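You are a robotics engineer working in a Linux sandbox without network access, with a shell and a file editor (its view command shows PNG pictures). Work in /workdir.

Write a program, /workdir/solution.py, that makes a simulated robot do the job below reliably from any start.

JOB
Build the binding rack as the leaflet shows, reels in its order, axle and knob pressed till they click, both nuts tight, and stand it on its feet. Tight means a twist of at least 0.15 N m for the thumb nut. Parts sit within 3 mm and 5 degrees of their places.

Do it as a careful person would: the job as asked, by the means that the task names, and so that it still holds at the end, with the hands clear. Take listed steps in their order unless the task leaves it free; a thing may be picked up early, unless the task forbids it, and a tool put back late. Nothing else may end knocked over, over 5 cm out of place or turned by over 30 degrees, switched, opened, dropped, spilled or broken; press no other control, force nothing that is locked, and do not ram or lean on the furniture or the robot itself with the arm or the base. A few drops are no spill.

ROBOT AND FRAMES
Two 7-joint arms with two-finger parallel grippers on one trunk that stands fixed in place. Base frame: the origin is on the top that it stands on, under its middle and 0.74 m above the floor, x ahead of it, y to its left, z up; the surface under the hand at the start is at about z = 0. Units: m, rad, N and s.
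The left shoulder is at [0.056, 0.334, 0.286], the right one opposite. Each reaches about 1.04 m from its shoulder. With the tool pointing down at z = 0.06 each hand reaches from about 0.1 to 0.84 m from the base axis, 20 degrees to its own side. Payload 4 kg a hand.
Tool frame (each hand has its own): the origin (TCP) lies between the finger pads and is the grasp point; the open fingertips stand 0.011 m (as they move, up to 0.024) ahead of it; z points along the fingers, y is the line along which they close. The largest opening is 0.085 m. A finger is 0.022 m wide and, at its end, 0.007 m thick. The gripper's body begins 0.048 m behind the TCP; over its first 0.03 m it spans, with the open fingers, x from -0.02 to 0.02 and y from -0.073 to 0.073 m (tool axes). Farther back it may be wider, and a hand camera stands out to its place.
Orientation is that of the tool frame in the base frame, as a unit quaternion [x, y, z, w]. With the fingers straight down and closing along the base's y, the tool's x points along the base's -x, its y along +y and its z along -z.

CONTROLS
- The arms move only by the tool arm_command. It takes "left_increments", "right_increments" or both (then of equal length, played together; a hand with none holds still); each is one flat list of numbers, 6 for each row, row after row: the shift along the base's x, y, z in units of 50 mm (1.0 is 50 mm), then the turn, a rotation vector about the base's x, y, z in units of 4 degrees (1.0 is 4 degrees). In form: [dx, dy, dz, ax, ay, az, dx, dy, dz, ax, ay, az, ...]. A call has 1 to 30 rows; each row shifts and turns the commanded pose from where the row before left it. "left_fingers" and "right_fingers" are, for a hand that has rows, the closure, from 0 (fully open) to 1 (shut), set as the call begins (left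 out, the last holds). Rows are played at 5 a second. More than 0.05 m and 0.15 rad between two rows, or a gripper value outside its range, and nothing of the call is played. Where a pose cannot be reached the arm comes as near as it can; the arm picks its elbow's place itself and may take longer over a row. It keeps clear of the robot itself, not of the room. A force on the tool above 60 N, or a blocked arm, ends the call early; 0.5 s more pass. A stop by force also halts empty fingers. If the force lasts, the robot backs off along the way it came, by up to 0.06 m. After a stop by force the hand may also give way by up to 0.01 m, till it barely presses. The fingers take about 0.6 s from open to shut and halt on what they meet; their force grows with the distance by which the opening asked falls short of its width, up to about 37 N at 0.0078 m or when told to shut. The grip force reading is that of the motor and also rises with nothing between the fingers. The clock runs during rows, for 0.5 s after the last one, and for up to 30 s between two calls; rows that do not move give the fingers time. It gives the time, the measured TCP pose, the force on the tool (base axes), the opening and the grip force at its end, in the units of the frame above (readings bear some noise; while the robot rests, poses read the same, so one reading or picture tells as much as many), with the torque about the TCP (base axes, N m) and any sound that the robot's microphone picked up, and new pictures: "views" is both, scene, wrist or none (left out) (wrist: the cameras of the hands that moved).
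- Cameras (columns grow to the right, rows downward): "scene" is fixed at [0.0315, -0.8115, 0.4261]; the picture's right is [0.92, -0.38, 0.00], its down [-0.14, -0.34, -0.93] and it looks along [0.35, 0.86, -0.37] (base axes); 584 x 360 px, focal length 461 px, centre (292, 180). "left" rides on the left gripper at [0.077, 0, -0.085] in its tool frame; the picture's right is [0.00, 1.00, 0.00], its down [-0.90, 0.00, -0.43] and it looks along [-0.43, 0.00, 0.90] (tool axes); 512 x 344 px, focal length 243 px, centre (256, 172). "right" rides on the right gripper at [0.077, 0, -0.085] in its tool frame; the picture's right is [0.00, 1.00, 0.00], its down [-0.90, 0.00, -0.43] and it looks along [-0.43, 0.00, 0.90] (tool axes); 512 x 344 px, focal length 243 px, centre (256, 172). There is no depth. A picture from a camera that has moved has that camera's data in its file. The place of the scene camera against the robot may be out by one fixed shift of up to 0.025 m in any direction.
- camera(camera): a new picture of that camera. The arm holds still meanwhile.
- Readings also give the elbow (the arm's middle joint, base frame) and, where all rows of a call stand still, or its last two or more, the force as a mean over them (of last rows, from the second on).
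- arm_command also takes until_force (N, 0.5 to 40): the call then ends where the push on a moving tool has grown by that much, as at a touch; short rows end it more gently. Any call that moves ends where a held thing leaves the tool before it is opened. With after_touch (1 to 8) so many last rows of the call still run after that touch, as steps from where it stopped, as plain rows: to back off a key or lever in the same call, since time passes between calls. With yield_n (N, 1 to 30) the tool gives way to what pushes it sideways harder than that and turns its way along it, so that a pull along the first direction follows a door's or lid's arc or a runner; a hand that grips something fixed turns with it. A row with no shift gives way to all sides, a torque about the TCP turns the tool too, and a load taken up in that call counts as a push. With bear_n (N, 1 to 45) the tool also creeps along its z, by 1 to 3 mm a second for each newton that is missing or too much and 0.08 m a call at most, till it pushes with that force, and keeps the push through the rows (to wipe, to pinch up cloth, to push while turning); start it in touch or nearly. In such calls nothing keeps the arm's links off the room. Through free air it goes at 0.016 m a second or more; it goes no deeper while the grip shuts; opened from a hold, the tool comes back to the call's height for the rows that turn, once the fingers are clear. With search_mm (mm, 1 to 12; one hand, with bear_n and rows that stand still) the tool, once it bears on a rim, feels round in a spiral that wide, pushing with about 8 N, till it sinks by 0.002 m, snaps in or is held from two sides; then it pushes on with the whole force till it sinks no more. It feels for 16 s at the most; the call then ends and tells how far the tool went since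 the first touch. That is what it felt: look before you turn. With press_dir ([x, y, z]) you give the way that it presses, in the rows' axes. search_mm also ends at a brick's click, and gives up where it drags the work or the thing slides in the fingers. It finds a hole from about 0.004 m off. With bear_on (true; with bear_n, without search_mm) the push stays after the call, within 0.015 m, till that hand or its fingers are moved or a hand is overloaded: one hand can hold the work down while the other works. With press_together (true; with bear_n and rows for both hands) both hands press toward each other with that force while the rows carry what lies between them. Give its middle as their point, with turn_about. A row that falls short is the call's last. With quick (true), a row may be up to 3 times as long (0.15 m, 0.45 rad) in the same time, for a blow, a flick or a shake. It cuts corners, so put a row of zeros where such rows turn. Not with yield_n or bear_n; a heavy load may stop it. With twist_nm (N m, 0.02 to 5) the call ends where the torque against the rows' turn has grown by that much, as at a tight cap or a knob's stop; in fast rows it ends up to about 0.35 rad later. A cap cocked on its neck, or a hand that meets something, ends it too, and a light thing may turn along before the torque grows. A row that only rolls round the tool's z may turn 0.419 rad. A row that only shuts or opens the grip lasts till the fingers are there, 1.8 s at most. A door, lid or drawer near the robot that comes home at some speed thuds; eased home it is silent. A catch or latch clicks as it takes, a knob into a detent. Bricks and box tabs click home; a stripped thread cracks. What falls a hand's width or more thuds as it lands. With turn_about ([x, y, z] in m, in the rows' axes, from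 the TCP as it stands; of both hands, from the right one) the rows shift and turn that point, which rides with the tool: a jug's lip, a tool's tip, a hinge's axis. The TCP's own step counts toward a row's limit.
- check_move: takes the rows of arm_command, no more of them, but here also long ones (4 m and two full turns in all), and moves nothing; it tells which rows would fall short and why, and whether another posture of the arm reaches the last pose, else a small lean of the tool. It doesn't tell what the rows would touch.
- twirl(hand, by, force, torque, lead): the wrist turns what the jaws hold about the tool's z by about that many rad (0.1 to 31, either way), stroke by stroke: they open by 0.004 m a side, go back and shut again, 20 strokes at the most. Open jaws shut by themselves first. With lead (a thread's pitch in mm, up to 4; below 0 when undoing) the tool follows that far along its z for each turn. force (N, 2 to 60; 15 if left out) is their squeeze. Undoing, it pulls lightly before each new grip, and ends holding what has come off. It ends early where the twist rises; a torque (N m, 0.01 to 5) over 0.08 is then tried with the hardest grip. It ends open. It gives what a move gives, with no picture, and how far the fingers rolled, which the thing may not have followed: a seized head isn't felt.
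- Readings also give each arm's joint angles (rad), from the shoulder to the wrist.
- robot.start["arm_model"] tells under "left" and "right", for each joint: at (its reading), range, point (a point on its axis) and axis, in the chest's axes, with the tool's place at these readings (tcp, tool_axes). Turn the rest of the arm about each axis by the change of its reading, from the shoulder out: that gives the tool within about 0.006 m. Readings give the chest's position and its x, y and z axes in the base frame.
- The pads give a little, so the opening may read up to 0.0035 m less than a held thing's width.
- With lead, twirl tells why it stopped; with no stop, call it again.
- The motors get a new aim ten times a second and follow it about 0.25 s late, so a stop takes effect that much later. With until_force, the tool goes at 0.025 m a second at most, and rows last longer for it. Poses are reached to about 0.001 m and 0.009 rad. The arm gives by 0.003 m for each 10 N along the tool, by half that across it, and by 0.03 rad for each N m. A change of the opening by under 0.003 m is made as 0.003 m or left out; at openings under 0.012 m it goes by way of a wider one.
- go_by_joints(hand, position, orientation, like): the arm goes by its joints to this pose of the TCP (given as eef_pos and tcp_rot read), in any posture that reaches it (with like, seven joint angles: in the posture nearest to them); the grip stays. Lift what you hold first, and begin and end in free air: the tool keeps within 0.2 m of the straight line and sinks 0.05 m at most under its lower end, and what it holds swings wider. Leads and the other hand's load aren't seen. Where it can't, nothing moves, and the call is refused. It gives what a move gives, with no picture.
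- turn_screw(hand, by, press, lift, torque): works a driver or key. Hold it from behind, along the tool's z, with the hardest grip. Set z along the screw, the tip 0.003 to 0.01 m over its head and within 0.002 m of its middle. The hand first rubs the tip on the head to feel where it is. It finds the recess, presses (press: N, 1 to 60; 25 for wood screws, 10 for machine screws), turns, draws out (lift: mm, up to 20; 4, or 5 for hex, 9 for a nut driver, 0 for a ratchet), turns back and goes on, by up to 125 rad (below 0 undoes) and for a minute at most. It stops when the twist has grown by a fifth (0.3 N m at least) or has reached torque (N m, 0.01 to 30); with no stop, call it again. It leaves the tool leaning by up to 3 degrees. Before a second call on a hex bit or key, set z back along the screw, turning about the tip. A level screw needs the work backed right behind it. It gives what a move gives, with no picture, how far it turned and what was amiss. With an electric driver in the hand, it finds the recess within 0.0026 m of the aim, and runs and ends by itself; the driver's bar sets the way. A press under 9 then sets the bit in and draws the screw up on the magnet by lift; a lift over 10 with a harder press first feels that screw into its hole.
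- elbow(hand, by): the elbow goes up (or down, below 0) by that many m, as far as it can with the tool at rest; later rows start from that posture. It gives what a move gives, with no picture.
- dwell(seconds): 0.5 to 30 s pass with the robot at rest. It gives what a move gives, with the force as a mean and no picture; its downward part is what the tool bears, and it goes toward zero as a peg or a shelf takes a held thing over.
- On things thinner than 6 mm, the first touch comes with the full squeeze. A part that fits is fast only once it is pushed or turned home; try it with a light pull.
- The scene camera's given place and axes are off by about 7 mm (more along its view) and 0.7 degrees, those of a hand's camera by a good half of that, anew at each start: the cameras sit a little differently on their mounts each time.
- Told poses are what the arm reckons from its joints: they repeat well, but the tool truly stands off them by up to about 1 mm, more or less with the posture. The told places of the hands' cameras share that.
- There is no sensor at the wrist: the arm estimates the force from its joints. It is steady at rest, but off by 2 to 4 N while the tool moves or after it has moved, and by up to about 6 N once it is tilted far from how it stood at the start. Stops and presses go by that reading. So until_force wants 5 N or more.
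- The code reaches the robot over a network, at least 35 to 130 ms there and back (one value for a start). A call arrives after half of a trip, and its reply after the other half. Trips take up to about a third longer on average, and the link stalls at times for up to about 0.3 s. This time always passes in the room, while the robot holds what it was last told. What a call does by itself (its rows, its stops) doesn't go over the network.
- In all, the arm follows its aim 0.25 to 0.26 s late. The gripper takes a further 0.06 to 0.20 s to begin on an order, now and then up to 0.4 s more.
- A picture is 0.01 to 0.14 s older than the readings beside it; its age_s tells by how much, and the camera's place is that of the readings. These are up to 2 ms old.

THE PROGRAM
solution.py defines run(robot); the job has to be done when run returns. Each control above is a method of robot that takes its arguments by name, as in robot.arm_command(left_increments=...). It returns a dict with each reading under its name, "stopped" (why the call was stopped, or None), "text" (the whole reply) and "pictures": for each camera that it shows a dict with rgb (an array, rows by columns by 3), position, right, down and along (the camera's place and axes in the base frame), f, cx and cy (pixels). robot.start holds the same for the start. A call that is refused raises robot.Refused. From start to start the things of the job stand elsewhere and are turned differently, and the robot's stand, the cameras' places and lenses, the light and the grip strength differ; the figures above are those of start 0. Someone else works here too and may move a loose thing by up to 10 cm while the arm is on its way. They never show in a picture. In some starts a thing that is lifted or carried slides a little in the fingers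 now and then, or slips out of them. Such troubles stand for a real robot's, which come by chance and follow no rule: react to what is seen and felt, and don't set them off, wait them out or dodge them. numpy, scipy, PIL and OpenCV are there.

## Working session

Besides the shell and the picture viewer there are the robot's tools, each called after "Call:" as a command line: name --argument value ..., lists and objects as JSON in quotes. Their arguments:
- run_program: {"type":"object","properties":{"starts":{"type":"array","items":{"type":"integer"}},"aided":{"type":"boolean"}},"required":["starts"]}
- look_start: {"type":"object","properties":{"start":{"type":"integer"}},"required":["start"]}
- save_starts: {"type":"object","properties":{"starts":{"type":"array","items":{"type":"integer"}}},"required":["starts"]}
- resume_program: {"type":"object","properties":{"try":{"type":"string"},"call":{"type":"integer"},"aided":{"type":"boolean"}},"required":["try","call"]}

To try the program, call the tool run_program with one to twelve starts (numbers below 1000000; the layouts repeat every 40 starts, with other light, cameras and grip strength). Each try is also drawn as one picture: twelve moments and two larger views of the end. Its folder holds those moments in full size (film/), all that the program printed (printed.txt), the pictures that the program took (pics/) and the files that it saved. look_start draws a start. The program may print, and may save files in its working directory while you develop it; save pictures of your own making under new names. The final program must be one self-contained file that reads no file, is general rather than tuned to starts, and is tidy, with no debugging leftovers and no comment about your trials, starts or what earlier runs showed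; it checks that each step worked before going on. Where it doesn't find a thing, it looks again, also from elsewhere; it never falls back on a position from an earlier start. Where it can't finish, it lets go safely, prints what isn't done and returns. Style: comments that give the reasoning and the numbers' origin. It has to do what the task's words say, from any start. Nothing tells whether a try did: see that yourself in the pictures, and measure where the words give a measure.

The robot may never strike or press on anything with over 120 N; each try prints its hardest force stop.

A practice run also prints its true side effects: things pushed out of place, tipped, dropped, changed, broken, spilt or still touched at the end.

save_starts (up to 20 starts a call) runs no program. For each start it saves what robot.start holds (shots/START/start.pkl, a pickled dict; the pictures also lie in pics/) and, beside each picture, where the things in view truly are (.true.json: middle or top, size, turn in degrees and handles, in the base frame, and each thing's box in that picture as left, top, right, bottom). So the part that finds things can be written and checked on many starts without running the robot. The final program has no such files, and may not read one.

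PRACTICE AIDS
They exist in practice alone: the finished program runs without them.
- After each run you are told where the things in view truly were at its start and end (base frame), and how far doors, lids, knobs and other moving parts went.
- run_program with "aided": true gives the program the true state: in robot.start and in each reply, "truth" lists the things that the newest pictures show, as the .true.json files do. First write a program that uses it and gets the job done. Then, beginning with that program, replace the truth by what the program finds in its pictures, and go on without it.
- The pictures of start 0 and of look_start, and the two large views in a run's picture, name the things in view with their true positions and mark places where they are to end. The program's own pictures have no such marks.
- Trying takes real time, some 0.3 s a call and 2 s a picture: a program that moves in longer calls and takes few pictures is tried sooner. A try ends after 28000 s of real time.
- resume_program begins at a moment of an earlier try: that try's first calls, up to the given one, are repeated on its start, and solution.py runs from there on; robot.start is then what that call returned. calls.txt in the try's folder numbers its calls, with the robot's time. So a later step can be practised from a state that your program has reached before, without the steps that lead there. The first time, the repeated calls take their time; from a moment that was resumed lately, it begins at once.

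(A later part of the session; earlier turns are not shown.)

```bash
cd /workdir && sed -n 145,186p src/b_arm.py; cat tools.py; cat tmp/holdev.py tmp/v.py; cat exp/nut.py | head -80; cat exp/e30.py
```

```text
        return a + (b - a) * self.LINKS[:, 2:3]

    def body(self, q, opening):
        """The whole arm as an obstacle for the other one."""
        joints, _, p, R = self.forward(q)
        wide = 0.03 + opening / 4
        hand = [((0, 0, -0.12), 0.055), ((0.07, 0, -0.10), 0.04), ((0.05, 0.025, -0.15), 0.04),
                ((0.05, -0.025, -0.15), 0.04), ((0, wide, -0.06), 0.04), ((0, -wide, -0.06), 0.04),
                ((0, opening / 2, 0), 0.03), ((0, -opening / 2, 0), 0.03)]
        return np.vstack([self.column, balls(self.link_balls(joints), self.LINKS[:, 3]),
                          balls(Pose(p, R).at([c for c, _ in hand]), [r for _, r in hand])])


class Room:
    """What one arm has to keep clear of, and with what in its hand.

    Clearances are what is left beyond a margin: 3 mm for the hand, whose place is known
    to about 1 mm, 15 mm for the links, and 12 mm more toward the robot itself, where the
    controller would step in. A load has none, since it may lie close by its neighbours.
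    """
    FAR = 0.06

    def __init__(self, arm, things, robot_parts, corner, floor, opening, load, mates):
        """load is a list of boxes in the tool frame. It and the fingers may come as near as
        they like to the bench and to the spheres in mates."""
        self.arm, self.corner, self.floor = arm, corner, floor
        margin = np.array([0, 0, 0, 0.012])
        self.cloud = np.vstack([mates, things, robot_parts + margin])
        for_hand = np.vstack([self.cloud, arm.column + margin]) + (0, 0, 0, 0.003)
        for_load = np.vstack([things, robot_parts, arm.column]) - (0, 0, 0, 0.002)
        self.boxes = [(pose, half, k < 2, for_hand[len(mates) * (k < 2):].astype(np.float32))
                      for k, (pose, half) in enumerate(hand_boxes(opening))]
        self.boxes += [(pose, half, True, for_load.astype(np.float32)) for pose, half in load]

    def hand_clearance(self, p, R):
        clear = np.full(len(p), self.FAR)
        for pose, half, may_touch, cloud in self.boxes:
            centres, radii = cloud[:, :3], cloud[:, 3]
            middle, axes = p + R @ pose.p, R @ pose.R
            spread = np.abs(axes) @ half
            above = middle[:, 2] - spread[:, 2] - self.floor
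            above = np.where(above > -0.002, self.FAR, above) if may_touch and not self.floor \
import pickle, json, numpy as np, cv2, glob, os
def load(s): return pickle.load(open(f'/workdir/shots/{s}/start.pkl','rb'))
def truth(s): return json.load(open(f'/workdir/shots/{s}/pics/000_scene.true.json'))['things']
def save(name, rgb, k=1):
    if k!=1: rgb=cv2.resize(rgb,None,fx=k,fy=k,interpolation=cv2.INTER_CUBIC)
    cv2.imwrite('/workdir/tmp/'+name+'.png', rgb[...,::-1] if rgb.ndim==3 else rgb)
def tile(ims, cols, labels=None):
    h=max(i.shape[0] for i in ims); w=max(i.shape[1] for i in ims)
    rows=(len(ims)+cols-1)//cols
    out=np.zeros((rows*h,cols*w,3),np.uint8)
    for n,i in enumerate(ims):
        if i.ndim==2: i=np.dstack([i]*3)
        i=i.copy()
        if labels: cv2.putText(i,str(labels[n]),(4,18),0,0.6,(255,255,0),2)
        out[n//cols*h:n//cols*h+i.shape[0], n%cols*w:n%cols*w+i.shape[1]]=i
    return out
def ray(p,u,v): return p['along']+p['right']*(u-p['cx'])/p['f']+p['down']*(v-p['cy'])/p['f']
def onz(p,u,v,z): r=ray(p,u,v); return p['position']+r*(z-p['position'][2])/r[2]
def proj(p,X):
    d=np.asarray(X)-p['position']; z=d@p['along']
    return np.stack([p['cx']+p['f']*(d@p['right'])/z,p['cy']+p['f']*(d@p['down'])/z],-1)
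def plane(p,o,a,b,w,h,res,grid=0.01):
    U,V=np.meshgrid(np.arange(-w/2,w/2,res),np.arange(h/2,-h/2,-res))
    X=np.asarray(o)+U[...,None]*np.asarray(a)+V[...,None]*np.asarray(b)
    uv=proj(p,X).astype(np.float32)
    im=cv2.remap(p['rgb'],uv[...,0],uv[...,1],cv2.INTER_CUBIC)
    if grid:
        ov=im.copy()
        for k in range(-30,31):
            c=(0,255,0) if k==0 else (0,255,255)
            x=int(round((k*grid+w/2)/res)); y=int(round((k*grid+h/2)/res))
            cv2.line(ov,(x,0),(x,im.shape[0]),c,1); cv2.line(ov,(0,y),(im.shape[1],y),c,1)
        im=cv2.addWeighted(im,0.75,ov,0.25,0)
    return im
def dumps(path):
    out=[]
    with open(path,'rb') as f:
        while True:
            try: out.append(pickle.load(f))
            except EOFError: return out
from off import *
import sys
R=pickle.load(open('tmp/holds.pkl','rb'))
SNUG=np.array([0.0006, 0.0004, 0.0006, 0.005, 0.012, 0.005])
SLID=np.array([0.0008, 0.0005, 0.005, 0.005, 0.015, 0.005])
LOOSE=np.array([0.005, 0.0005, 0.005, 0.005, 0.15, 0.005])
def run(v,t,guesses):
    best=t.pose; bs=0.55; which=-1; sh=0
    for k,(pose,play,gain,RS) in enumerate(guesses):
        for reaches in RS:
            t.pose=pose
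            c,s=fit([v],[t],[],play,lying(v.tool.p,heading(v.tool.R[:,1])+np.pi/2),reaches)[0]
            if c>=8 and s>(max(0.55,sh+gain) if which>=0 else 0.55): best,sh,which=t.pose,s,k
    t.pose=best; return which,sh
ALL=((3,2,2),(6,4,3,2),(10,6,4,3,2))
V={'new':lambda p:[(p,SNUG,0.07,ALL)]+[(p.raised(-dz),SLID,0.07,ALL) for dz in (0,0.006,0.012)]+[(p,LOOSE,0.2,ALL)]}
import collections
for name,G in V.items():
  for dz,rot in ((0,0),(0.004,0),(0.012,0),(0,8)):
    E=collections.defaultdict(list)
    for r in R[::1 if not dz and not rot else 2]:
        if not r['first'] or not r['true']: continue
        d=r['view']; v=View(d['picture'],d['mount'],Pose(d['p'],d['R']),d['opening'],d['parts'])
        t=Thing(r['kind'],Pose(r['p'],r['R']).raised(dz))
        if rot: 
            C=v.tool.at((0,0,0.01)); t.pose=Pose(C,turn(v.tool.R[:,1],np.radians(rot)))@t.pose.moved(-C)
        w,s=run(v,t,G(t.pose))
        tilt=np.degrees(np.arccos(min(1,abs(t.pose.R[2,2])))); tt=r['true']['tilt']; tt=min(tt,180-tt)
        e=(t.middle-r['true']['centre'])*1000
        E[r['kind']].append((np.hypot(*e[:2]),abs(e[2]),abs(tilt-tt),w,s))
        if not dz and not rot and (w!=0): print('   ',name,r['run'],r['n'],r['kind'],w,'%.2f'%s,e.round(1),'tilt %.1f'%tilt,tt)
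    print(name,dz,rot,' | '.join('%s n%d bad %d share %.2f'%(k,len(a),((a[:,0]>3)|(a[:,1]>3)|(a[:,2]>2.5+2*(k in('spacer','nut','knob')))).sum(),np.median(a[:,4])) for k,a in ((k,np.array(a)) for k,a in E.items())),flush=True)
import sys
from tools import *
# v.py RUN cols scale n1 n2 ... : tiles dumped views by call number (or negative index)
run,cols,k=sys.argv[1],int(sys.argv[2]),float(sys.argv[3])
D=dumps('runs/%s/views.pkl'%run)
ims=[];L=[]
for a in sys.argv[4:]:
    n=int(a); r=D[n] if n<0 else next(r for r in D if r['n']==n)
    ims.append(cv2.resize(r['picture']['rgb'],None,fx=k,fy=k,interpolation=cv2.INTER_CUBIC)); L.append(r['n'])
save('a',tile(ims,cols,L))

# ---- experiment: torque against angle
STEPS[:] = [s for s in STEPS if s[0] in ('sleeve', 'cheek', 'nut')]
_sp = RackHandler.screw_plans
def _sp2(self, nut):
    far = int(np.linalg.norm(nut.seat.p[:2] - RODS[:, :2], axis=1).argmax())
    REEL_GRIPS[:] = SLEEVE_GRIPS[far][:1]
    return _sp(self, nut)
RackHandler.screw_plans = _sp2
Job.stand_up = lambda self: None
def _tq(self, hand, nut, label, n=2):
    rs = [self.reading]
    for _ in range(n):
        rs.append(self.robot.camera(camera=hand))
    tr = self.robot._truth or []
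    nuts = [t for t in tr if t['name'] == 'thumb nut' and np.linalg.norm(np.array(t['centre'])[:2] - self.pose(hand).p[:2]) < 0.01]
    fr = [t for t in tr if t['name'] in ('rack frame', 'end cheek')]
    o = other(hand)
    dbg('TQ', label, 'yaw %.3f' % self.pose(hand).yaw, 'tz', [r.get(hand + '_torque', [0, 0, None])[2] for r in rs], 'helper tz', [r.get(o + '_torque', [0, 0, None])[2] for r in rs],
        'F', rs[-1].get(hand + '_ft_force'), 'Fh', rs[-1].get(o + '_ft_force'), 'g', self.reading[hand + '_gripper_force'],
        'nut', [(t['yaw'], t['centre'][2]) for t in nuts], 'frame', [t['yaw'] for t in fr[:1]], 'heard', self.heard)
    return np.mean([r[hand + '_torque'][2] for r in rs if hand + '_torque' in r])
def _curve(self, hand, nut, at, total, step):
    self.settle(hand, at)
    self.close_on(hand, nut, NUT_GRIP)
    self.rows(hand, [[0, 0, -0.0005, 0, 0, 0]])
    self.heard.clear()
    t0 = _tq(self, hand, nut, 'gripped %.3f' % (nut.turned / 2 / np.pi))
    done = 0
    while done < total - step:
        st = self.roll(hand, step, 0.4)
        done += step
        t = _tq(self, hand, nut, 'step %.3f' % ((nut.turned + done) / 2 / np.pi))
        if st or abs(t - t0) > 2.5: break
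    nut.turned += done
    self.set_opening(hand, NUT_GRIP.opening)
    _tq(self, hand, nut, 'opened')
    self.roll(hand, -done)
def _fast(self, hand, nut, at, angle):
    self.settle(hand, at)
    self.close_on(hand, nut, NUT_GRIP)
    self.rows(hand, [[0, 0, -0.0015, 0, 0, 0]])
    st = self.roll(hand, angle, 0.4, twist_nm=0.5)
    rolled = (at.yaw - self.pose(hand).yaw + 0.1) % (2 * np.pi) - 0.1
    nut.turned += rolled
    _tq(self, hand, nut, 'fast %.3f %s' % (nut.turned / 2 / np.pi, bool(st)), 1)
    self.set_opening(hand, NUT_GRIP.opening)
    self.roll(hand, -rolled)
def _twirl(self, hand, nut, **k):
    self.heard.clear()
    self.call('twirl', hand=hand, lead=1.0, **k)
    dbg('TW', k, [l for l in self.reading['text'].split('\n') if not l.startswith(('left_', 'right_', 'chest'))], self.joints(hand))
    nut.turned += self.reading.get('fingers rolled', 0) or 0
    _tq(self, hand, nut, 'twirled %.3f' % (nut.turned / 2 / np.pi), 1)
    return self.reading['stopped'] or 'stopped' in self.reading['text']
def _back(self, hand, at):
    j = self.joints(hand)[6]
    self.set_opening(hand, NUT_GRIP.opening)
    s = np.sign(self.arms[hand].forward(self.joints(hand))[1][6] @ self.pose(hand).R[:, 2])
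    self.roll(hand, s * (self._j7 - j))
def _turn_tight(self, hand, nut, at, stroke, hold):
    which = len(self.fast)
    variant = (int(round(abs(self.robot.start['left_eef_pos'][2]) * 1e4)) + which) % 2
    dbg('VARIANT', variant, 'nut', which, 'stroke', stroke)
    self._j7 = self.joints(hand)[6]
    if which == 0:
        self.rest(hand)
        for k in range(3): _tq(self, hand, nut, 'rest', 3); self.rest(hand)
        for k in range(4): self.rest(hand, 8); dbg('REST8', self.reading[hand + '_torque'], self.reading[hand + '_ft_force'])
        dbg(self.reading['text'])
        for k in range(4): self.call('dwell', seconds=2.0); dbg('DWELL', self.reading[hand + '_torque'], self.reading[hand + '_ft_force'])
        dbg(self.reading['text'])
    if variant == 1 and which == 1:
        self.settle(hand, at)
        self.close_on(hold.hand, self.frame, hold.tag)
        for _ in range(2):
            if _twirl(self, hand, nut, by=25.0, torque=0.25): break
    else:
        while nut.turned + stroke < 5.8 * 2 * np.pi: _fast(self, hand, nut, at, stroke)
        self.close_on(hold.hand, self.frame, hold.tag)

def run(robot):
    J=Job(_Robot(robot))
    HL=np.array([-0.7868, -0.1407,  0.003 ,  1.5282,  0.0004,  1.754 ,  0.0049]); HR=np.array([-0.0307, -0.1964,  0.5736,  1.5439,  0.1081,  1.7623, -0.1697])
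    W=np.array([-0.106 , -0.0908, -1.5187,  2.1835,  0.6523,  1.1079,  1.1742]); A=np.array([ 0.38,-0.19,-1.21,2.09,0.4,1.27,1.2])
    def go(h,q,label,like=True):
        _,_,p,R=J.arms[h].forward(q); q0=J.joints(h); t=J.reading['t']
        try:
            J.call('go_by_joints',hand=h,position=p.tolist(),orientation=Rotation.from_matrix(R).as_quat().tolist(),**({'like':q.tolist()} if like else {}))
            print(label,'ok',q0.round(2),'->',J.joints(h).round(2),'%.1f'%(J.reading['t']-t)); return True
        except robot.Refused as e:
            print(label,'REFUSED',q0.round(2),'->',q.round(2),e); return False
    go('right',HR,'hr'); go('left',HL,'hl'); 
    def back():
        go('left',(HL+A)/2,' b0'); go('left',A,' b1'); go('left',W,' b2')
    back()
    for f in (1.0,0.9,0.75,0.5,0.25):
        if go('left',W+f*(HL-W),'share %.2f'%f):
            go('left',HL,'  rest'); back()
    for d in ((0,0.2,0,0,0,0,0),(0,-0.2,0,0,0,0,0),(0.3,0,-0.3,0,0,0,0),(0,0,0,0,0,-0.2,0)):
        if go('left',HL+d,'var %s'%(d,)): back()
    if go('left',HL,'nolike',False): back()
    J.set_opening('left',0.024)
    go('left',HL,'narrow')
```

```bash
cd /workdir && sed -n 80,140p exp/nut.py; echo ------; cat exp/x.py | head -60; echo -----; cat exp/x1.py | head -60; grep -n "TQ step\|TQ gripped\|TQ opened" runs/026_start2/dev.txt | head -40 | cut -c1-260
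```

```text
        self.close_on(hold.hand, self.frame, hold.tag)
        if variant == 1:
            self.settle(hand, at)
            _twirl(self, hand, nut, by=8.0, torque=0.25)
    if variant == 1:
        _back(self, hand, at)
        _curve(self, hand, nut, at, min(stroke, 0.9), 0.06)
    else:
        _curve(self, hand, nut, at, stroke, 0.15)
RackHandler.turn_tight = _turn_tight
------
def tr(job,hand,*names):
    job.look(hand)
    dbg('TRUE',[(t['name'][-5:],t['centre'],t['yaw'],t['tilt']) for t in job.robot._truth if any(n in t['name'] for n in names) and t['centre'][2]>0.05])
def roll(job,hand,angle,step=0.4,**k):
    n=int(np.ceil(abs(angle)/step)); z=job.pose(hand).R[:,2]
    st=job.rows(hand,[[0,0,0,*(z*angle/n)]]*n+[[0]*6]*2,**k)
    dbg('  roll',angle,job.joints(hand),'T',job.reading[hand+'_torque'],st)
    return st
def experiment(job,extra):
    hand=extra['hand']; nut=job.held[hand]; seat=extra['seat']
    dbg(job.feel_in(hand,(0.0013,0.0013,0),0.0008))
    job.move(hand,job.pose(hand).raised(-0.012),step=0.004,touch=TOUCH)
    tr(job,hand,'nut','frame')
    job.let_go(hand,job.frame,seat.raised(0.007))
    tr(job,hand,'nut','frame')
    p=job.pose(hand).p.copy()
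    q7=job.joints(hand)[6]; roll(job,hand,0.4); s=np.sign(job.joints(hand)[6]-q7); dbg('sign',s)
    roll(job,hand,-(job.joints(hand)[6]*s+2.2))
    R=swing(job.pose(hand).R[:,2],-Z)@job.pose(hand).R
    z=0.209+0.003+finger_reach(0.026)
    for k in range(13):
        job.settle(hand,Pose([*p[:2],max(z,0.2265)],R))
        job.set_opening(hand,0)
        job.rows(hand,[[0,0,-0.0015,0,0,0]])
        st=roll(job,hand,4.5,twist_nm=0.25)
        tr(job,hand,'nut','frame')
        ckpt(job,'stroke',hand=hand)
        if st: break
        job.set_opening(hand,0.04)
        roll(job,hand,-4.5)
        z-=4.5/2/np.pi*0.001
        tr(job,hand,'nut','frame')
    dbg(job.reading[hand+'_torque'])
    job.set_opening(hand,0.04)
    tr(job,hand,'nut','frame'); dbg(job.reading[hand+'_torque'])
-----
def experiment(job,extra):
    job.move('left',job.pose('left').raised(0.03))
    job.put_down('left')
    STEPS[15:]=STEPS[17:]
    job.build()
    for h in HANDS: job.go_home(h)
    dbg(job.look_round(job.frame.middle,0.4,1), job.robot._truth)
310:TQ gripped 5.734 yaw 0.574 tz [0.19, None, None] helper tz [-0.39, None, None] F None Fh None g 39.1 nut [] frame [-92.0] heard []
312:TQ step 5.758 yaw 0.421 tz [0.26, None, None] helper tz [-0.37, None, None] F None Fh None g 38.9 nut [] frame [-93.0] heard []
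314:TQ step 5.782 yaw 0.273 tz [0.34, None, None] helper tz [-0.34, None, None] F None Fh None g 38.8 nut [] frame [-93.0] heard []
316:TQ step 5.805 yaw 0.126 tz [0.23, None, None] helper tz [-0.3, None, None] F None Fh None g 39.1 nut [] frame [-93.0] heard []
318:TQ step 5.829 yaw -0.022 tz [0.32, None, None] helper tz [-0.22, None, None] F None Fh None g 39.2 nut [] frame [-94.0] heard []
320:TQ step 5.853 yaw -0.174 tz [0.2, None, None] helper tz [-0.21, None, None] F None Fh None g 39.0 nut [] frame [-94.0] heard []
322:TQ step 5.877 yaw -0.325 tz [0.22, None, None] helper tz [-0.2, None, None] F None Fh None g 38.7 nut [] frame [-94.0] heard []
324:TQ step 5.901 yaw -0.468 tz [0.08, None, None] helper tz [-0.2, None, None] F None Fh None g 38.7 nut [] frame [-93.0] heard []
326:TQ step 5.925 yaw -0.618 tz [0.28, None, None] helper tz [-0.18, None, None] F None Fh None g 38.9 nut [] frame [-93.0] heard []
328:TQ step 5.949 yaw -0.767 tz [0.07, None, None] helper tz [-0.16, None, None] F None Fh None g 38.8 nut [] frame [-93.0] heard []
330:TQ step 5.973 yaw -0.923 tz [0.32, None, None] helper tz [-0.17, None, None] F None Fh None g 38.6 nut [] frame [-93.0] heard []
332:TQ step 5.996 yaw -1.071 tz [0.32, None, None] helper tz [-0.19, None, None] F None Fh None g 39.4 nut [] frame [-92.0] heard []
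334:TQ step 6.020 yaw -1.218 tz [0.32, None, None] helper tz [-0.19, None, None] F None Fh None g 38.8 nut [] frame [-92.0] heard []
336:TQ step 6.044 yaw -1.361 tz [0.3, None, None] helper tz [-0.18, None, None] F None Fh None g 38.9 nut [] frame [-92.0] heard []
338:TQ step 6.068 yaw -1.513 tz [0.41, None, None] helper tz [-0.19, None, None] F None Fh None g 38.8 nut [] frame [-92.0] heard []
340:TQ step 6.092 yaw -1.657 tz [0.59, None, None] helper tz [-0.15, None, None] F None Fh None g 38.6 nut [] frame [-91.0] heard []
342:TQ step 6.116 yaw -1.812 tz [0.65, None, None] helper tz [-0.32, None, None] F None Fh None g 38.5 nut [] frame [-92.0] heard []
344:TQ step 6.140 yaw -1.950 tz [0.76, None, None] helper tz [-0.25, None, None] F None Fh None g 39.1 nut [] frame [-92.0] heard []
346:TQ step 6.164 yaw -2.099 tz [0.82, None, None] helper tz [-0.25, None, None] F None Fh None g 39.2 nut [] frame [-93.0] heard []
348:TQ step 6.187 yaw -2.255 tz [0.81, None, None] helper tz [-0.11, None, None] F None Fh None g 39.0 nut [] frame [-93.0] heard []
350:TQ step 6.211 yaw -2.410 tz [0.66, None, None] helper tz [0.06, None, None] F None Fh None g 39.2 nut [] frame [-92.0] heard []
352:TQ step 6.235 yaw -2.568 tz [0.33, None, None] helper tz [-0.1, None, None] F None Fh None g 38.8 nut [] frame [-88.0] heard []
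354:TQ step 6.259 yaw -2.708 tz [0.59, None, None] helper tz [-0.09, None, None] F None Fh None g 38.9 nut [] frame [-87.0] heard []
356:TQ step 6.283 yaw -2.879 tz [0.14, None, None] helper tz [-0.28, None, None] F None Fh None g 31.8 nut [] frame [-77.0] heard []
358:TQ opened yaw -2.879 tz [0.14, None, None] helper tz [-0.27, None, None] F None Fh None g 0.0 nut [] frame [-77.0] heard []
```

```bash
cd /workdir && sed -n 309,358p runs/026_start2/dev.txt | grep -v "^TQ" | cut -c1-170; echo; grep -n "TQ\|w 0.02" runs/027_start8/dev.txt | tail -60 | cut -c1-200; ls runs/027_start8; tail -60 runs/027_start8/solution.py 2>/dev/null
```

```text
  303 t503 r843 arm_c l 1 {'left_fingers': 1.0} [0.3434 0.1338 0.2294] F [-0.1  2.9  0.3] w 0.0239  
  307 t505 r849 arm_c l 2  [0.3443 0.1347 0.2292] F [-0.3  2.8  2.6] w 0.0239  
  310 t506 r854 arm_c l 2  [0.3445 0.1351 0.2292] F [-0.2  3.2  3.7] w 0.0239  
  313 t507 r859 arm_c l 2  [0.344  0.1355 0.2295] F [1.5 5.5 1.8] w 0.0239  
  316 t508 r863 arm_c l 2  [0.3444 0.1358 0.2299] F [1.3 5.6 1.7] w 0.0239  
  319 t509 r868 arm_c l 2  [0.3446 0.1363 0.2301] F [-0.2  6.5  2.7] w 0.0239  
  322 t510 r873 arm_c l 2  [0.3448 0.137  0.2301] F [0.  7.  4.9] w 0.0239  
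  325 t511 r878 arm_c l 2  [0.3446 0.1371 0.2305] F [0.9 8.8 4.7] w 0.0239  
  328 t512 r883 arm_c l 2  [0.3447 0.1374 0.2306] F [0.4 8.7 5.8] w 0.0239  
  331 t513 r887 arm_c l 2  [0.3451 0.1371 0.231 ] F [ 0.5 10.3  6.8] w 0.0239  
  334 t515 r893 arm_c l 2  [0.3449 0.1376 0.231 ] F [ 1.9 10.8  8.3] w 0.0239  
  337 t516 r897 arm_c l 2  [0.3451 0.1379 0.231 ] F [1.5 9.3 6.4] w 0.0239  
  340 t517 r901 arm_c l 2  [0.3453 0.1378 0.2315] F [ 2.7 10.3  6.7] w 0.0239  
  343 t518 r906 arm_c l 2  [0.3457 0.1376 0.2316] F [ 2.3 10.8  6. ] w 0.0239  
  346 t519 r911 arm_c l 2  [0.3464 0.1374 0.2318] F [ 3.7 10.7  6.9] w 0.0239  
  349 t520 r917 arm_c l 2  [0.3461 0.1372 0.2318] F [ 4.4 10.1  7.1] w 0.0239  
  352 t521 r922 arm_c l 2  [0.3472 0.1373 0.2315] F [ 3.6 10.7  7.7] w 0.0244  
  355 t522 r927 arm_c l 2  [0.3474 0.1369 0.2316] F [4.3 9.6 7. ] w 0.0244  
  358 t523 r932 arm_c l 2  [0.3481 0.1372 0.2316] F [4.8 9.1 5.6] w 0.0247  
  361 t524 r937 arm_c l 2  [0.3482 0.1376 0.232 ] F [4.8 8.  4.8] w 0.0255  
  364 t526 r942 arm_c l 2  [0.3481 0.1381 0.2321] F [6.3 9.  7.3] w 0.026  
  367 t527 r946 arm_c l 2  [0.3468 0.1376 0.2321] F [ 4.3 10.   8.6] w 0.0244  
  370 t528 r951 arm_c l 2  [0.3477 0.1372 0.232 ] F [5.2 9.8 8.3] w 0.0239  
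  373 t529 r957 arm_c l 2  [0.3438 0.1337 0.2285] F [ 0.2 -0.8  0.1] w 0.0  ['stopped in row 2 (left hand): the held thing left the tool; the commanded pose is now the me
  376 t530 r964 arm_c l 1 {'left_fingers': 0.53} [0.3439 0.1339 0.2285] F [-0.4 -0.9 -0.2] w 0.04  

101:  51 t147 r103 arm_c l 1 {'left_fingers': 0.72} [0.2512 0.1259 0.2814] F [-3.  -0.7  1.2] w 0.0236  
102:  52 t152 r107 go_by l   [0.2368 0.5071 0.4503] F [-1.2 -0.2 -0.9] w 0.0236 dq 0.01 
calls.txt
dev.txt
film
film.png
pics
printed.txt
solution.py
views.pkl
    def persistent_id(s,o):
        if isinstance(o,Pose):
            for k,(_,seat) in enumerate(STEPS):
                if o is seat: return 'STEP%d'%k
        if isinstance(o,(type,_ty.FunctionType)) and globals().get(o.__name__) is o and o.__module__==Pose.__module__: return o.__name__
class _U(_pk.Unpickler):
    def persistent_load(s,n): return STEPS[int(n[4:])][1] if n.startswith('STEP') else globals()[n]
def ckpt(job,label='',**extra):
    d={k:v for k,v in job.__dict__.items() if k not in('robot',)}
    d['reading']={k:v for k,v in job.reading.items() if k not in('pictures','truth')}
    with open('ck_%d.pkl'%_N[0],'wb') as f: _P(f).dump((d,extra))
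    dbg('## ckpt',_N[0],label)
def _ck(cls,name):
    if not hasattr(cls,name): return
    f=getattr(cls,name)
    def g(self,*a,**k):
        ckpt(self,name+' %d'%self.done); return f(self,*a,**k)
    setattr(cls,name,g)
for _n in ('step','lower','tighten','stand_up','press_home','find_lost_'): _ck(Job,_n)
_STATE=None
def experiment(job,extra): job.build()
_run=run
def run(robot):
    _pk.dump({k:v for k,v in robot.start.items() if k!='pictures'},open('start.pkl','wb'))
    try:
        if _STATE:
            d,extra=_U(_io.BytesIO(_zl.decompress(_b64.b64decode(_STATE[1])))).load(); _N[0]=_STATE[0]
            job=Job.__new__(Job); job.__dict__.update(d); job.robot=_Robot(robot)
            if not hasattr(job,'done'):
                job.done=len(job.frame.riders); job.fast=set(job.frame.riders[:1]); job.way_out=dict.fromkeys(HANDS)
                for k,r in enumerate(job.frame.riders): r.seat=STEPS[k][1]
            for t in job.things: t.__dict__.setdefault('turned',0.0)
            experiment(job,extra)
        else: _run(_Robot(robot))
    except Exception: dbg(_tb.format_exc(limit=-3)); print('EXC',_tb.format_exc().splitlines()[-1])
    finally: dbg('real %.0f s, cpu %.0f s'%(_tm.time()-_T0,_tm.process_time()))

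def run(robot):
    J=Job(_Robot(robot))
    HL=np.array([-0.7868, -0.1407,  0.003 ,  1.5282,  0.0004,  1.754 ,  0.0049]); HR=np.array([-0.0307, -0.1964,  0.5736,  1.5439,  0.1081,  1.7623, -0.1697])
    W=np.array([-0.106 , -0.0908, -1.5187,  2.1835,  0.6523,  1.1079,  1.1742]); A=np.array([ 0.38,-0.19,-1.21,2.09,0.4,1.27,1.2])
    def go(h,q,label,like=True):
        _,_,p,R=J.arms[h].forward(q); q0=J.joints(h); t=J.reading['t']
        try:
            J.call('go_by_joints',hand=h,position=p.tolist(),orientation=Rotation.from_matrix(R).as_quat().tolist(),**({'like':q.tolist()} if like else {}))
            print(label,'ok',q0.round(2),'->',J.joints(h).round(2),'%.1f'%(J.reading['t']-t)); return True
        except robot.Refused as e:
            print(label,'REFUSED',q0.round(2),'->',q.round(2),e); return False
    go('right',HR,'hr'); go('left',HL,'hl'); 
    def back():
        go('left',(HL+A)/2,' b0'); go('left',A,' b1'); go('left',W,' b2')
    back()
    for f in (1.0,0.9,0.75,0.5,0.25):
        if go('left',W+f*(HL-W),'share %.2f'%f):
            go('left',HL,'  rest'); back()
    for d in ((0,0.2,0,0,0,0,0),(0,-0.2,0,0,0,0,0),(0.3,0,-0.3,0,0,0,0),(0,0,0,0,0,-0.2,0)):
        if go('left',HL+d,'var %s'%(d,)): back()
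    if go('left',HL,'nolike',False): back()
    J.set_opening('left',0.024)
    go('left',HL,'narrow')
```

```bash
cd /workdir && cut -c1-330 runs/027_start8/printed.txt | head -50; grep -h "REFUSED" runs/025_*/dev.txt runs/026_*/dev.txt | cut -c1-250 | head -30
```

```text
hr ok [ 0.43  0.18 -0.27  1.54  0.05  1.43  2.44] -> [-0.09 -0.19  0.53  1.55  0.1   1.76 -0.16] 8.3
hl ok [ 0.56  0.42  1.07  1.43 -0.37  1.51 -2.65] -> [-0.74 -0.14  0.04  1.53  0.    1.75 -0.  ] 8.4
 b0 ok [-0.74 -0.14  0.04  1.53  0.    1.75 -0.  ] -> [-0.18 -0.16 -0.59  1.81  0.21  1.52  0.59] 2.5
 b1 ok [-0.18 -0.16 -0.59  1.81  0.21  1.52  0.59] -> [ 0.43 -0.17 -1.19  2.09  0.42  1.28  1.17] 2.5
 b2 ok [ 0.43 -0.17 -1.19  2.09  0.42  1.28  1.17] -> [-0.04 -0.08 -1.46  2.19  0.65  1.11  1.17] 2.1
share 1.00 ok [-0.04 -0.08 -1.46  2.19  0.65  1.11  1.17] -> [-0.8  -0.14 -0.    1.53 -0.    1.76  0.01] 4.7
  rest ok [-0.8  -0.14 -0.    1.53 -0.    1.76  0.01] -> [-0.8  -0.14 -0.    1.53 -0.    1.76  0.01] 0.8
 b0 ok [-0.8  -0.14 -0.    1.53 -0.    1.76  0.01] -> [-0.18 -0.16 -0.59  1.81  0.2   1.51  0.6 ] 2.6
 b1 ok [-0.18 -0.16 -0.59  1.81  0.2   1.51  0.6 ] -> [ 0.43 -0.17 -1.19  2.09  0.42  1.28  1.17] 2.5
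 b2 ok [ 0.43 -0.17 -1.19  2.09  0.42  1.28  1.17] -> [-0.09 -0.09 -1.5   2.18  0.65  1.11  1.18] 2.1
share 0.90 ok [-0.09 -0.09 -1.5   2.18  0.65  1.11  1.18] -> [-0.75 -0.14 -0.18  1.59  0.06  1.69  0.13] 4.2
  rest ok [-0.75 -0.14 -0.18  1.59  0.06  1.69  0.13] -> [-0.86 -0.14 -0.05  1.53 -0.01  1.75  0.02] 1.2
 b0 ok [-0.86 -0.14 -0.05  1.53 -0.01  1.75  0.02] -> [-0.23 -0.17 -0.62  1.81  0.2   1.51  0.61] 2.6
 b1 ok [-0.23 -0.17 -0.62  1.81  0.2   1.51  0.61] -> [ 0.42 -0.17 -1.19  2.09  0.41  1.28  1.18] 2.5
 b2 ok [ 0.42 -0.17 -1.19  2.09  0.41  1.28  1.18] -> [-0.05 -0.09 -1.47  2.19  0.65  1.11  1.17] 2.1
share 0.75 ok [-0.05 -0.09 -1.47  2.19  0.65  1.11  1.17] -> [-0.66 -0.13 -0.41  1.69  0.16  1.59  0.31] 3.6
  rest ok [-0.66 -0.13 -0.41  1.69  0.16  1.59  0.31] -> [-0.77 -0.14  0.02  1.53  0.    1.75  0.  ] 1.9
 b0 ok [-0.77 -0.14  0.02  1.53  0.    1.75  0.  ] -> [-0.14 -0.16 -0.56  1.81  0.21  1.52  0.58] 2.5
 b1 ok [-0.14 -0.16 -0.56  1.81  0.21  1.52  0.58] -> [ 0.41 -0.17 -1.2   2.09  0.41  1.28  1.18] 2.5
 b2 ok [ 0.41 -0.17 -1.2   2.09  0.41  1.28  1.18] -> [-0.11 -0.09 -1.52  2.18  0.65  1.11  1.17] 2.1
share 0.50 ok [-0.11 -0.09 -1.52  2.18  0.65  1.11  1.17] -> [-0.4  -0.11 -0.73  1.86  0.34  1.44  0.57] 2.8
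  rest ok [-0.4  -0.11 -0.73  1.86  0.34  1.44  0.57] -> [-0.8  -0.14 -0.    1.53 -0.    1.76  0.01] 2.7
 b0 ok [-0.8  -0.14 -0.    1.53 -0.    1.76  0.01] -> [-0.18 -0.17 -0.58  1.81  0.2   1.51  0.6 ] 2.6
 b1 ok [-0.18 -0.17 -0.58  1.81  0.2   1.51  0.6 ] -> [ 0.42 -0.17 -1.2   2.09  0.42  1.28  1.17] 2.5
 b2 ok [ 0.42 -0.17 -1.2   2.09  0.42  1.28  1.17] -> [-0.12 -0.09 -1.54  2.18  0.65  1.11  1.18] 2.1
share 0.25 ok [-0.12 -0.09 -1.54  2.18  0.65  1.11  1.18] -> [-0.23 -0.1  -1.09  2.02  0.49  1.28  0.87] 1.8
  rest ok [-0.23 -0.1  -1.09  2.02  0.49  1.28  0.87] -> [-0.78 -0.14  0.01  1.53  0.    1.75  0.  ] 3.7
 b0 ok [-0.78 -0.14  0.01  1.53  0.    1.75  0.  ] -> [-0.16 -0.16 -0.57  1.81  0.21  1.52  0.58] 2.5
 b1 ok [-0.16 -0.16 -0.57  1.81  0.21  1.52  0.58] -> [ 0.41 -0.18 -1.2   2.09  0.41  1.28  1.18] 2.5
 b2 ok [ 0.41 -0.18 -1.2   2.09  0.41  1.28  1.18] -> [-0.1  -0.09 -1.51  2.19  0.65  1.1   1.18] 2.1
var (0, 0.2, 0, 0, 0, 0, 0) ok [-0.1  -0.09 -1.51  2.19  0.65  1.1   1.18] -> [-0.78  0.06  0.01  1.53  0.    1.75  0.01] 4.7
 b0 ok [-0.78  0.06  0.01  1.53  0.    1.75  0.01] -> [-0.16 -0.16 -0.57  1.81  0.21  1.52  0.59] 2.5
 b1 ok [-0.16 -0.16 -0.57  1.81  0.21  1.52  0.59] -> [ 0.41 -0.18 -1.19  2.09  0.41  1.28  1.18] 2.5
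 b2 ok [ 0.41 -0.18 -1.19  2.09  0.41  1.28  1.18] -> [-0.12 -0.1  -1.53  2.18  0.65  1.1   1.18] 2.1
var (0, -0.2, 0, 0, 0, 0, 0) ok [-0.12 -0.1  -1.53  2.18  0.65  1.1   1.18] -> [-0.78 -0.34  0.    1.53  0.    1.75 -0.  ] 4.7
 b0 ok [-0.78 -0.34  0.    1.53  0.    1.75 -0.  ] -> [-0.18 -0.16 -0.59  1.81  0.21  1.51  0.6 ] 2.6
 b1 ok [-0.18 -0.16 -0.59  1.81  0.21  1.51  0.6 ] -> [ 0.42 -0.18 -1.19  2.09  0.41  1.28  1.17] 2.5
 b2 ok [ 0.42 -0.18 -1.19  2.09  0.41  1.28  1.17] -> [-0.13 -0.09 -1.53  2.18  0.65  1.11  1.18] 2.1
var (0.3, 0, -0.3, 0, 0, 0, 0) ok [-0.13 -0.09 -1.53  2.18  0.65  1.11  1.18] -> [-0.5  -0.14 -0.3   1.53  0.    1.75  0.01] 4.1
 b0 ok [-0.5  -0.14 -0.3   1.53  0.    1.75  0.01] -> [-0.15 -0.16 -0.56  1.81  0.21  1.52  0.59] 2.5
 b1 ok [-0.15 -0.16 -0.56  1.81  0.21  1.52  0.59] -> [ 0.41 -0.17 -1.2   2.09  0.42  1.28  1.17] 2.5
 b2 ok [ 0.41 -0.17 -1.2   2.09  0.42  1.28  1.17] -> [-0.1  -0.09 -1.52  2.18  0.65  1.11  1.18] 2.1
var (0, 0, 0, 0, 0, -0.2, 0) ok [-0.1  -0.09 -1.52  2.18  0.65  1.11  1.18] -> [-0.82 -0.14 -0.02  1.53 -0.    1.56  0.01] 4.7
 b0 ok [-0.82 -0.14 -0.02  1.53 -0.    1.56  0.01] -> [-0.2  -0.17 -0.6   1.82  0.2   1.51  0.6 ] 2.6
 b1 ok [-0.2  -0.17 -0.6   1.82  0.2   1.51  0.6 ] -> [ 0.42 -0.18 -1.18  2.09  0.41  1.28  1.19] 2.5
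 b2 ok [ 0.42 -0.18 -1.18  2.09  0.41  1.28  1.19] -> [-0.1  -0.09 -1.51  2.18  0.65  1.1   1.18] 2.1
nolike ok [-0.1  -0.09 -1.51  2.18  0.65  1.1   1.18] -> [-1.15 -0.14 -0.29  1.52 -0.04  1.75  0.07] 3.9
 b0 ok [-1.15 -0.14 -0.29  1.52 -0.04  1.75  0.07] -> [-0.19 -0.17 -0.59  1.81  0.2   1.51  0.61] 3.3
 b1 ok [-0.19 -0.17 -0.59  1.81  0.2   1.51  0.61] -> [ 0.42 -0.17 -1.2   2.09  0.42  1.28  1.17] 2.5
 b2 ok [ 0.42 -0.17 -1.2   2.09  0.42  1.28  1.17] -> [-0.12 -0.09 -1.53  2.18  0.65  1.11  1.18] 2.1
712 REFUSED go_by_joints it found no way there; nothing moved
713 REFUSED go_by_joints it found no way there; nothing moved
714 REFUSED go_by_joints it found no way there; nothing moved
525 REFUSED go_by_joints it found no way there; nothing moved
526 REFUSED go_by_joints it found no way there; nothing moved
527 REFUSED go_by_joints it found no way there; nothing moved
528 REFUSED go_by_joints it found no way there; nothing moved
529 REFUSED go_by_joints it found no way there; nothing moved
530 REFUSED go_by_joints it found no way there; nothing moved
531 REFUSED go_by_joints it found no way there; nothing moved
532 REFUSED go_by_joints it found no way there; nothing moved
533 REFUSED go_by_joints it found no way there; nothing moved
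534 REFUSED go_by_joints it found no way there; nothing moved
535 REFUSED go_by_joints it found no way there; nothing moved
536 REFUSED go_by_joints it found no way there; nothing moved
537 REFUSED go_by_joints it found no way there; nothing moved
538 REFUSED go_by_joints it found no way there; nothing moved
539 REFUSED go_by_joints it found no way there; nothing moved
540 REFUSED go_by_joints it found no way there; nothing moved
541 REFUSED go_by_joints it found no way there; nothing moved
542 REFUSED go_by_joints it found no way there; nothing moved
543 REFUSED go_by_joints it found no way there; nothing moved
544 REFUSED go_by_joints it found no way there; nothing moved
545 REFUSED go_by_joints it found no way there; nothing moved
546 REFUSED go_by_joints it found no way there; nothing moved
547 REFUSED go_by_joints it found no way there; nothing moved
548 REFUSED go_by_joints it found no way there; nothing moved
```

```bash
cd /workdir && for f in $(grep -l REFUSED runs/025_*/dev.txt runs/026_*/dev.txt); do echo $f; n=$(grep -n REFUSED $f | head -1 | cut -d: -f1); sed -n "$((n-8)),$((n+6))p" $f | cut -c1-200; done; grep -n "^52[3-8]" runs/026_start8/calls.txt | cut -c1-400
```

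```text
runs/025_start8/dev.txt
    measure v704 nut True 29/0.86 29/0.86 29/0.86 moved [ 0.1  0.2 -0. ] turn [-0.  0. -0.] est-true [ 0.3  0.3 -0.5] tilt 0
  705 t1179 r4465 arm_c l 4  [0.0162 0.2169 0.0405] F [-1.1  0.3  0.5] w 0.0403  
  706 t1180 r4467 arm_c l 5 {'until_force': 10.0} [0.0164 0.2172 0.0295] F [-1.1 -0.7  2. ] w 0.0403  
  707 t1182 r4467 arm_c l 3  [0.0166 0.2171 0.0288] F [-0.2  0.1  0.4] w 0.0403  
  709 t1184 r4469 arm_c l 1 {'left_fingers': 1.0} [0.0166 0.2171 0.0287] F [0.1 0.2 0.6] w 0.0239  
  710 t1185 r4471 arm_c l 6  [0.0161 0.2172 0.0745] F [-1.7  1.4 -0.2] w 0.0239  
  711 t1187 r4473 arm_c l 7  [-0.0134  0.2079  0.1585] F [-1.3  1.3 -2. ] w 0.0239  
## ckpt 711 lower 16
712 REFUSED go_by_joints it found no way there; nothing moved
713 REFUSED go_by_joints it found no way there; nothing moved
714 REFUSED go_by_joints it found no way there; nothing moved
  715 t1192 r4479 go_by l   [0.2519 0.1311 0.2805] F [-1.2  0.2 -0.4] w 0.0239 dq 0.02 
    measure_hold v717 nut None 17/0.88 17/0.88 17/0.88 17/0.88 17/0.88 17/0.88 moved [0.4 0.  0.8] turn [ 0.  -0.2 -0. ] est-true [ 0.1  0.8 -0.3] tilt 0
    measure v717 frame True 249/0.76 249/0.74 249/0.75 moved [ 0.5 -0.2  0. ] turn [-0.  -0.  -1.1] est-true [0.1 0.2 0.5] tilt 0 dyaw 0.4
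  718 t1194 r4484 arm_c l 6  [0.3235 0.1432 0.2554] F [-2.   0.2 -0.4] w 0.0239  
runs/026_start8/dev.txt
  522 t778 r1282 go_by l   [0.2516 0.1267 0.2809] F [0.4 0.2 0.2] w 0.0239 dq 0.03 
    OFF v524 rail sleeve [0.228, 0.102, 0.145] tilt 0 nearest sleeve [11. -5. -1.]  
    OFF v524 rail sleeve [0.228, 0.102, 0.058] tilt 0 nearest sleeve [11. -5. -1.]  
    OFF v524 thumb nut [0.229, 0.102, 0.209] tilt 180 nearest nut [10. -5. -1.]  
    measure_hold v524 nut None 20/0.75 20/0.75 20/0.75 20/0.80 20/0.80 20/0.80 moved [ 0.3 -0.1  0.5] turn [ 0.  -0.1 -0. ] est-true [30.5 26.2 50. ] tilt 180
    measure v524 frame LOST 201/0.32 204/0.31 201/0.44 moved [0. 0. 0.] turn [0. 0. 0.] est-true [ 3.6 -1.7  0.5] tilt 0 dyaw 6.1
PRINT Mishap: the frame is no longer where it was
== find frame [ 0.2516  0.1867 -0.    ] 2
525 REFUSED go_by_joints it found no way there; nothing moved
526 REFUSED go_by_joints it found no way there; nothing moved
527 REFUSED go_by_joints it found no way there; nothing moved
PRINT Mishap: the left arm found no way back
== find frame [ 0.2516  0.1867 -0.    ] 2
528 REFUSED go_by_joints it found no way there; nothing moved
529 REFUSED go_by_joints it found no way there; nothing moved
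523:523 778.9 s arm_command
524:524 779.0 s camera
```

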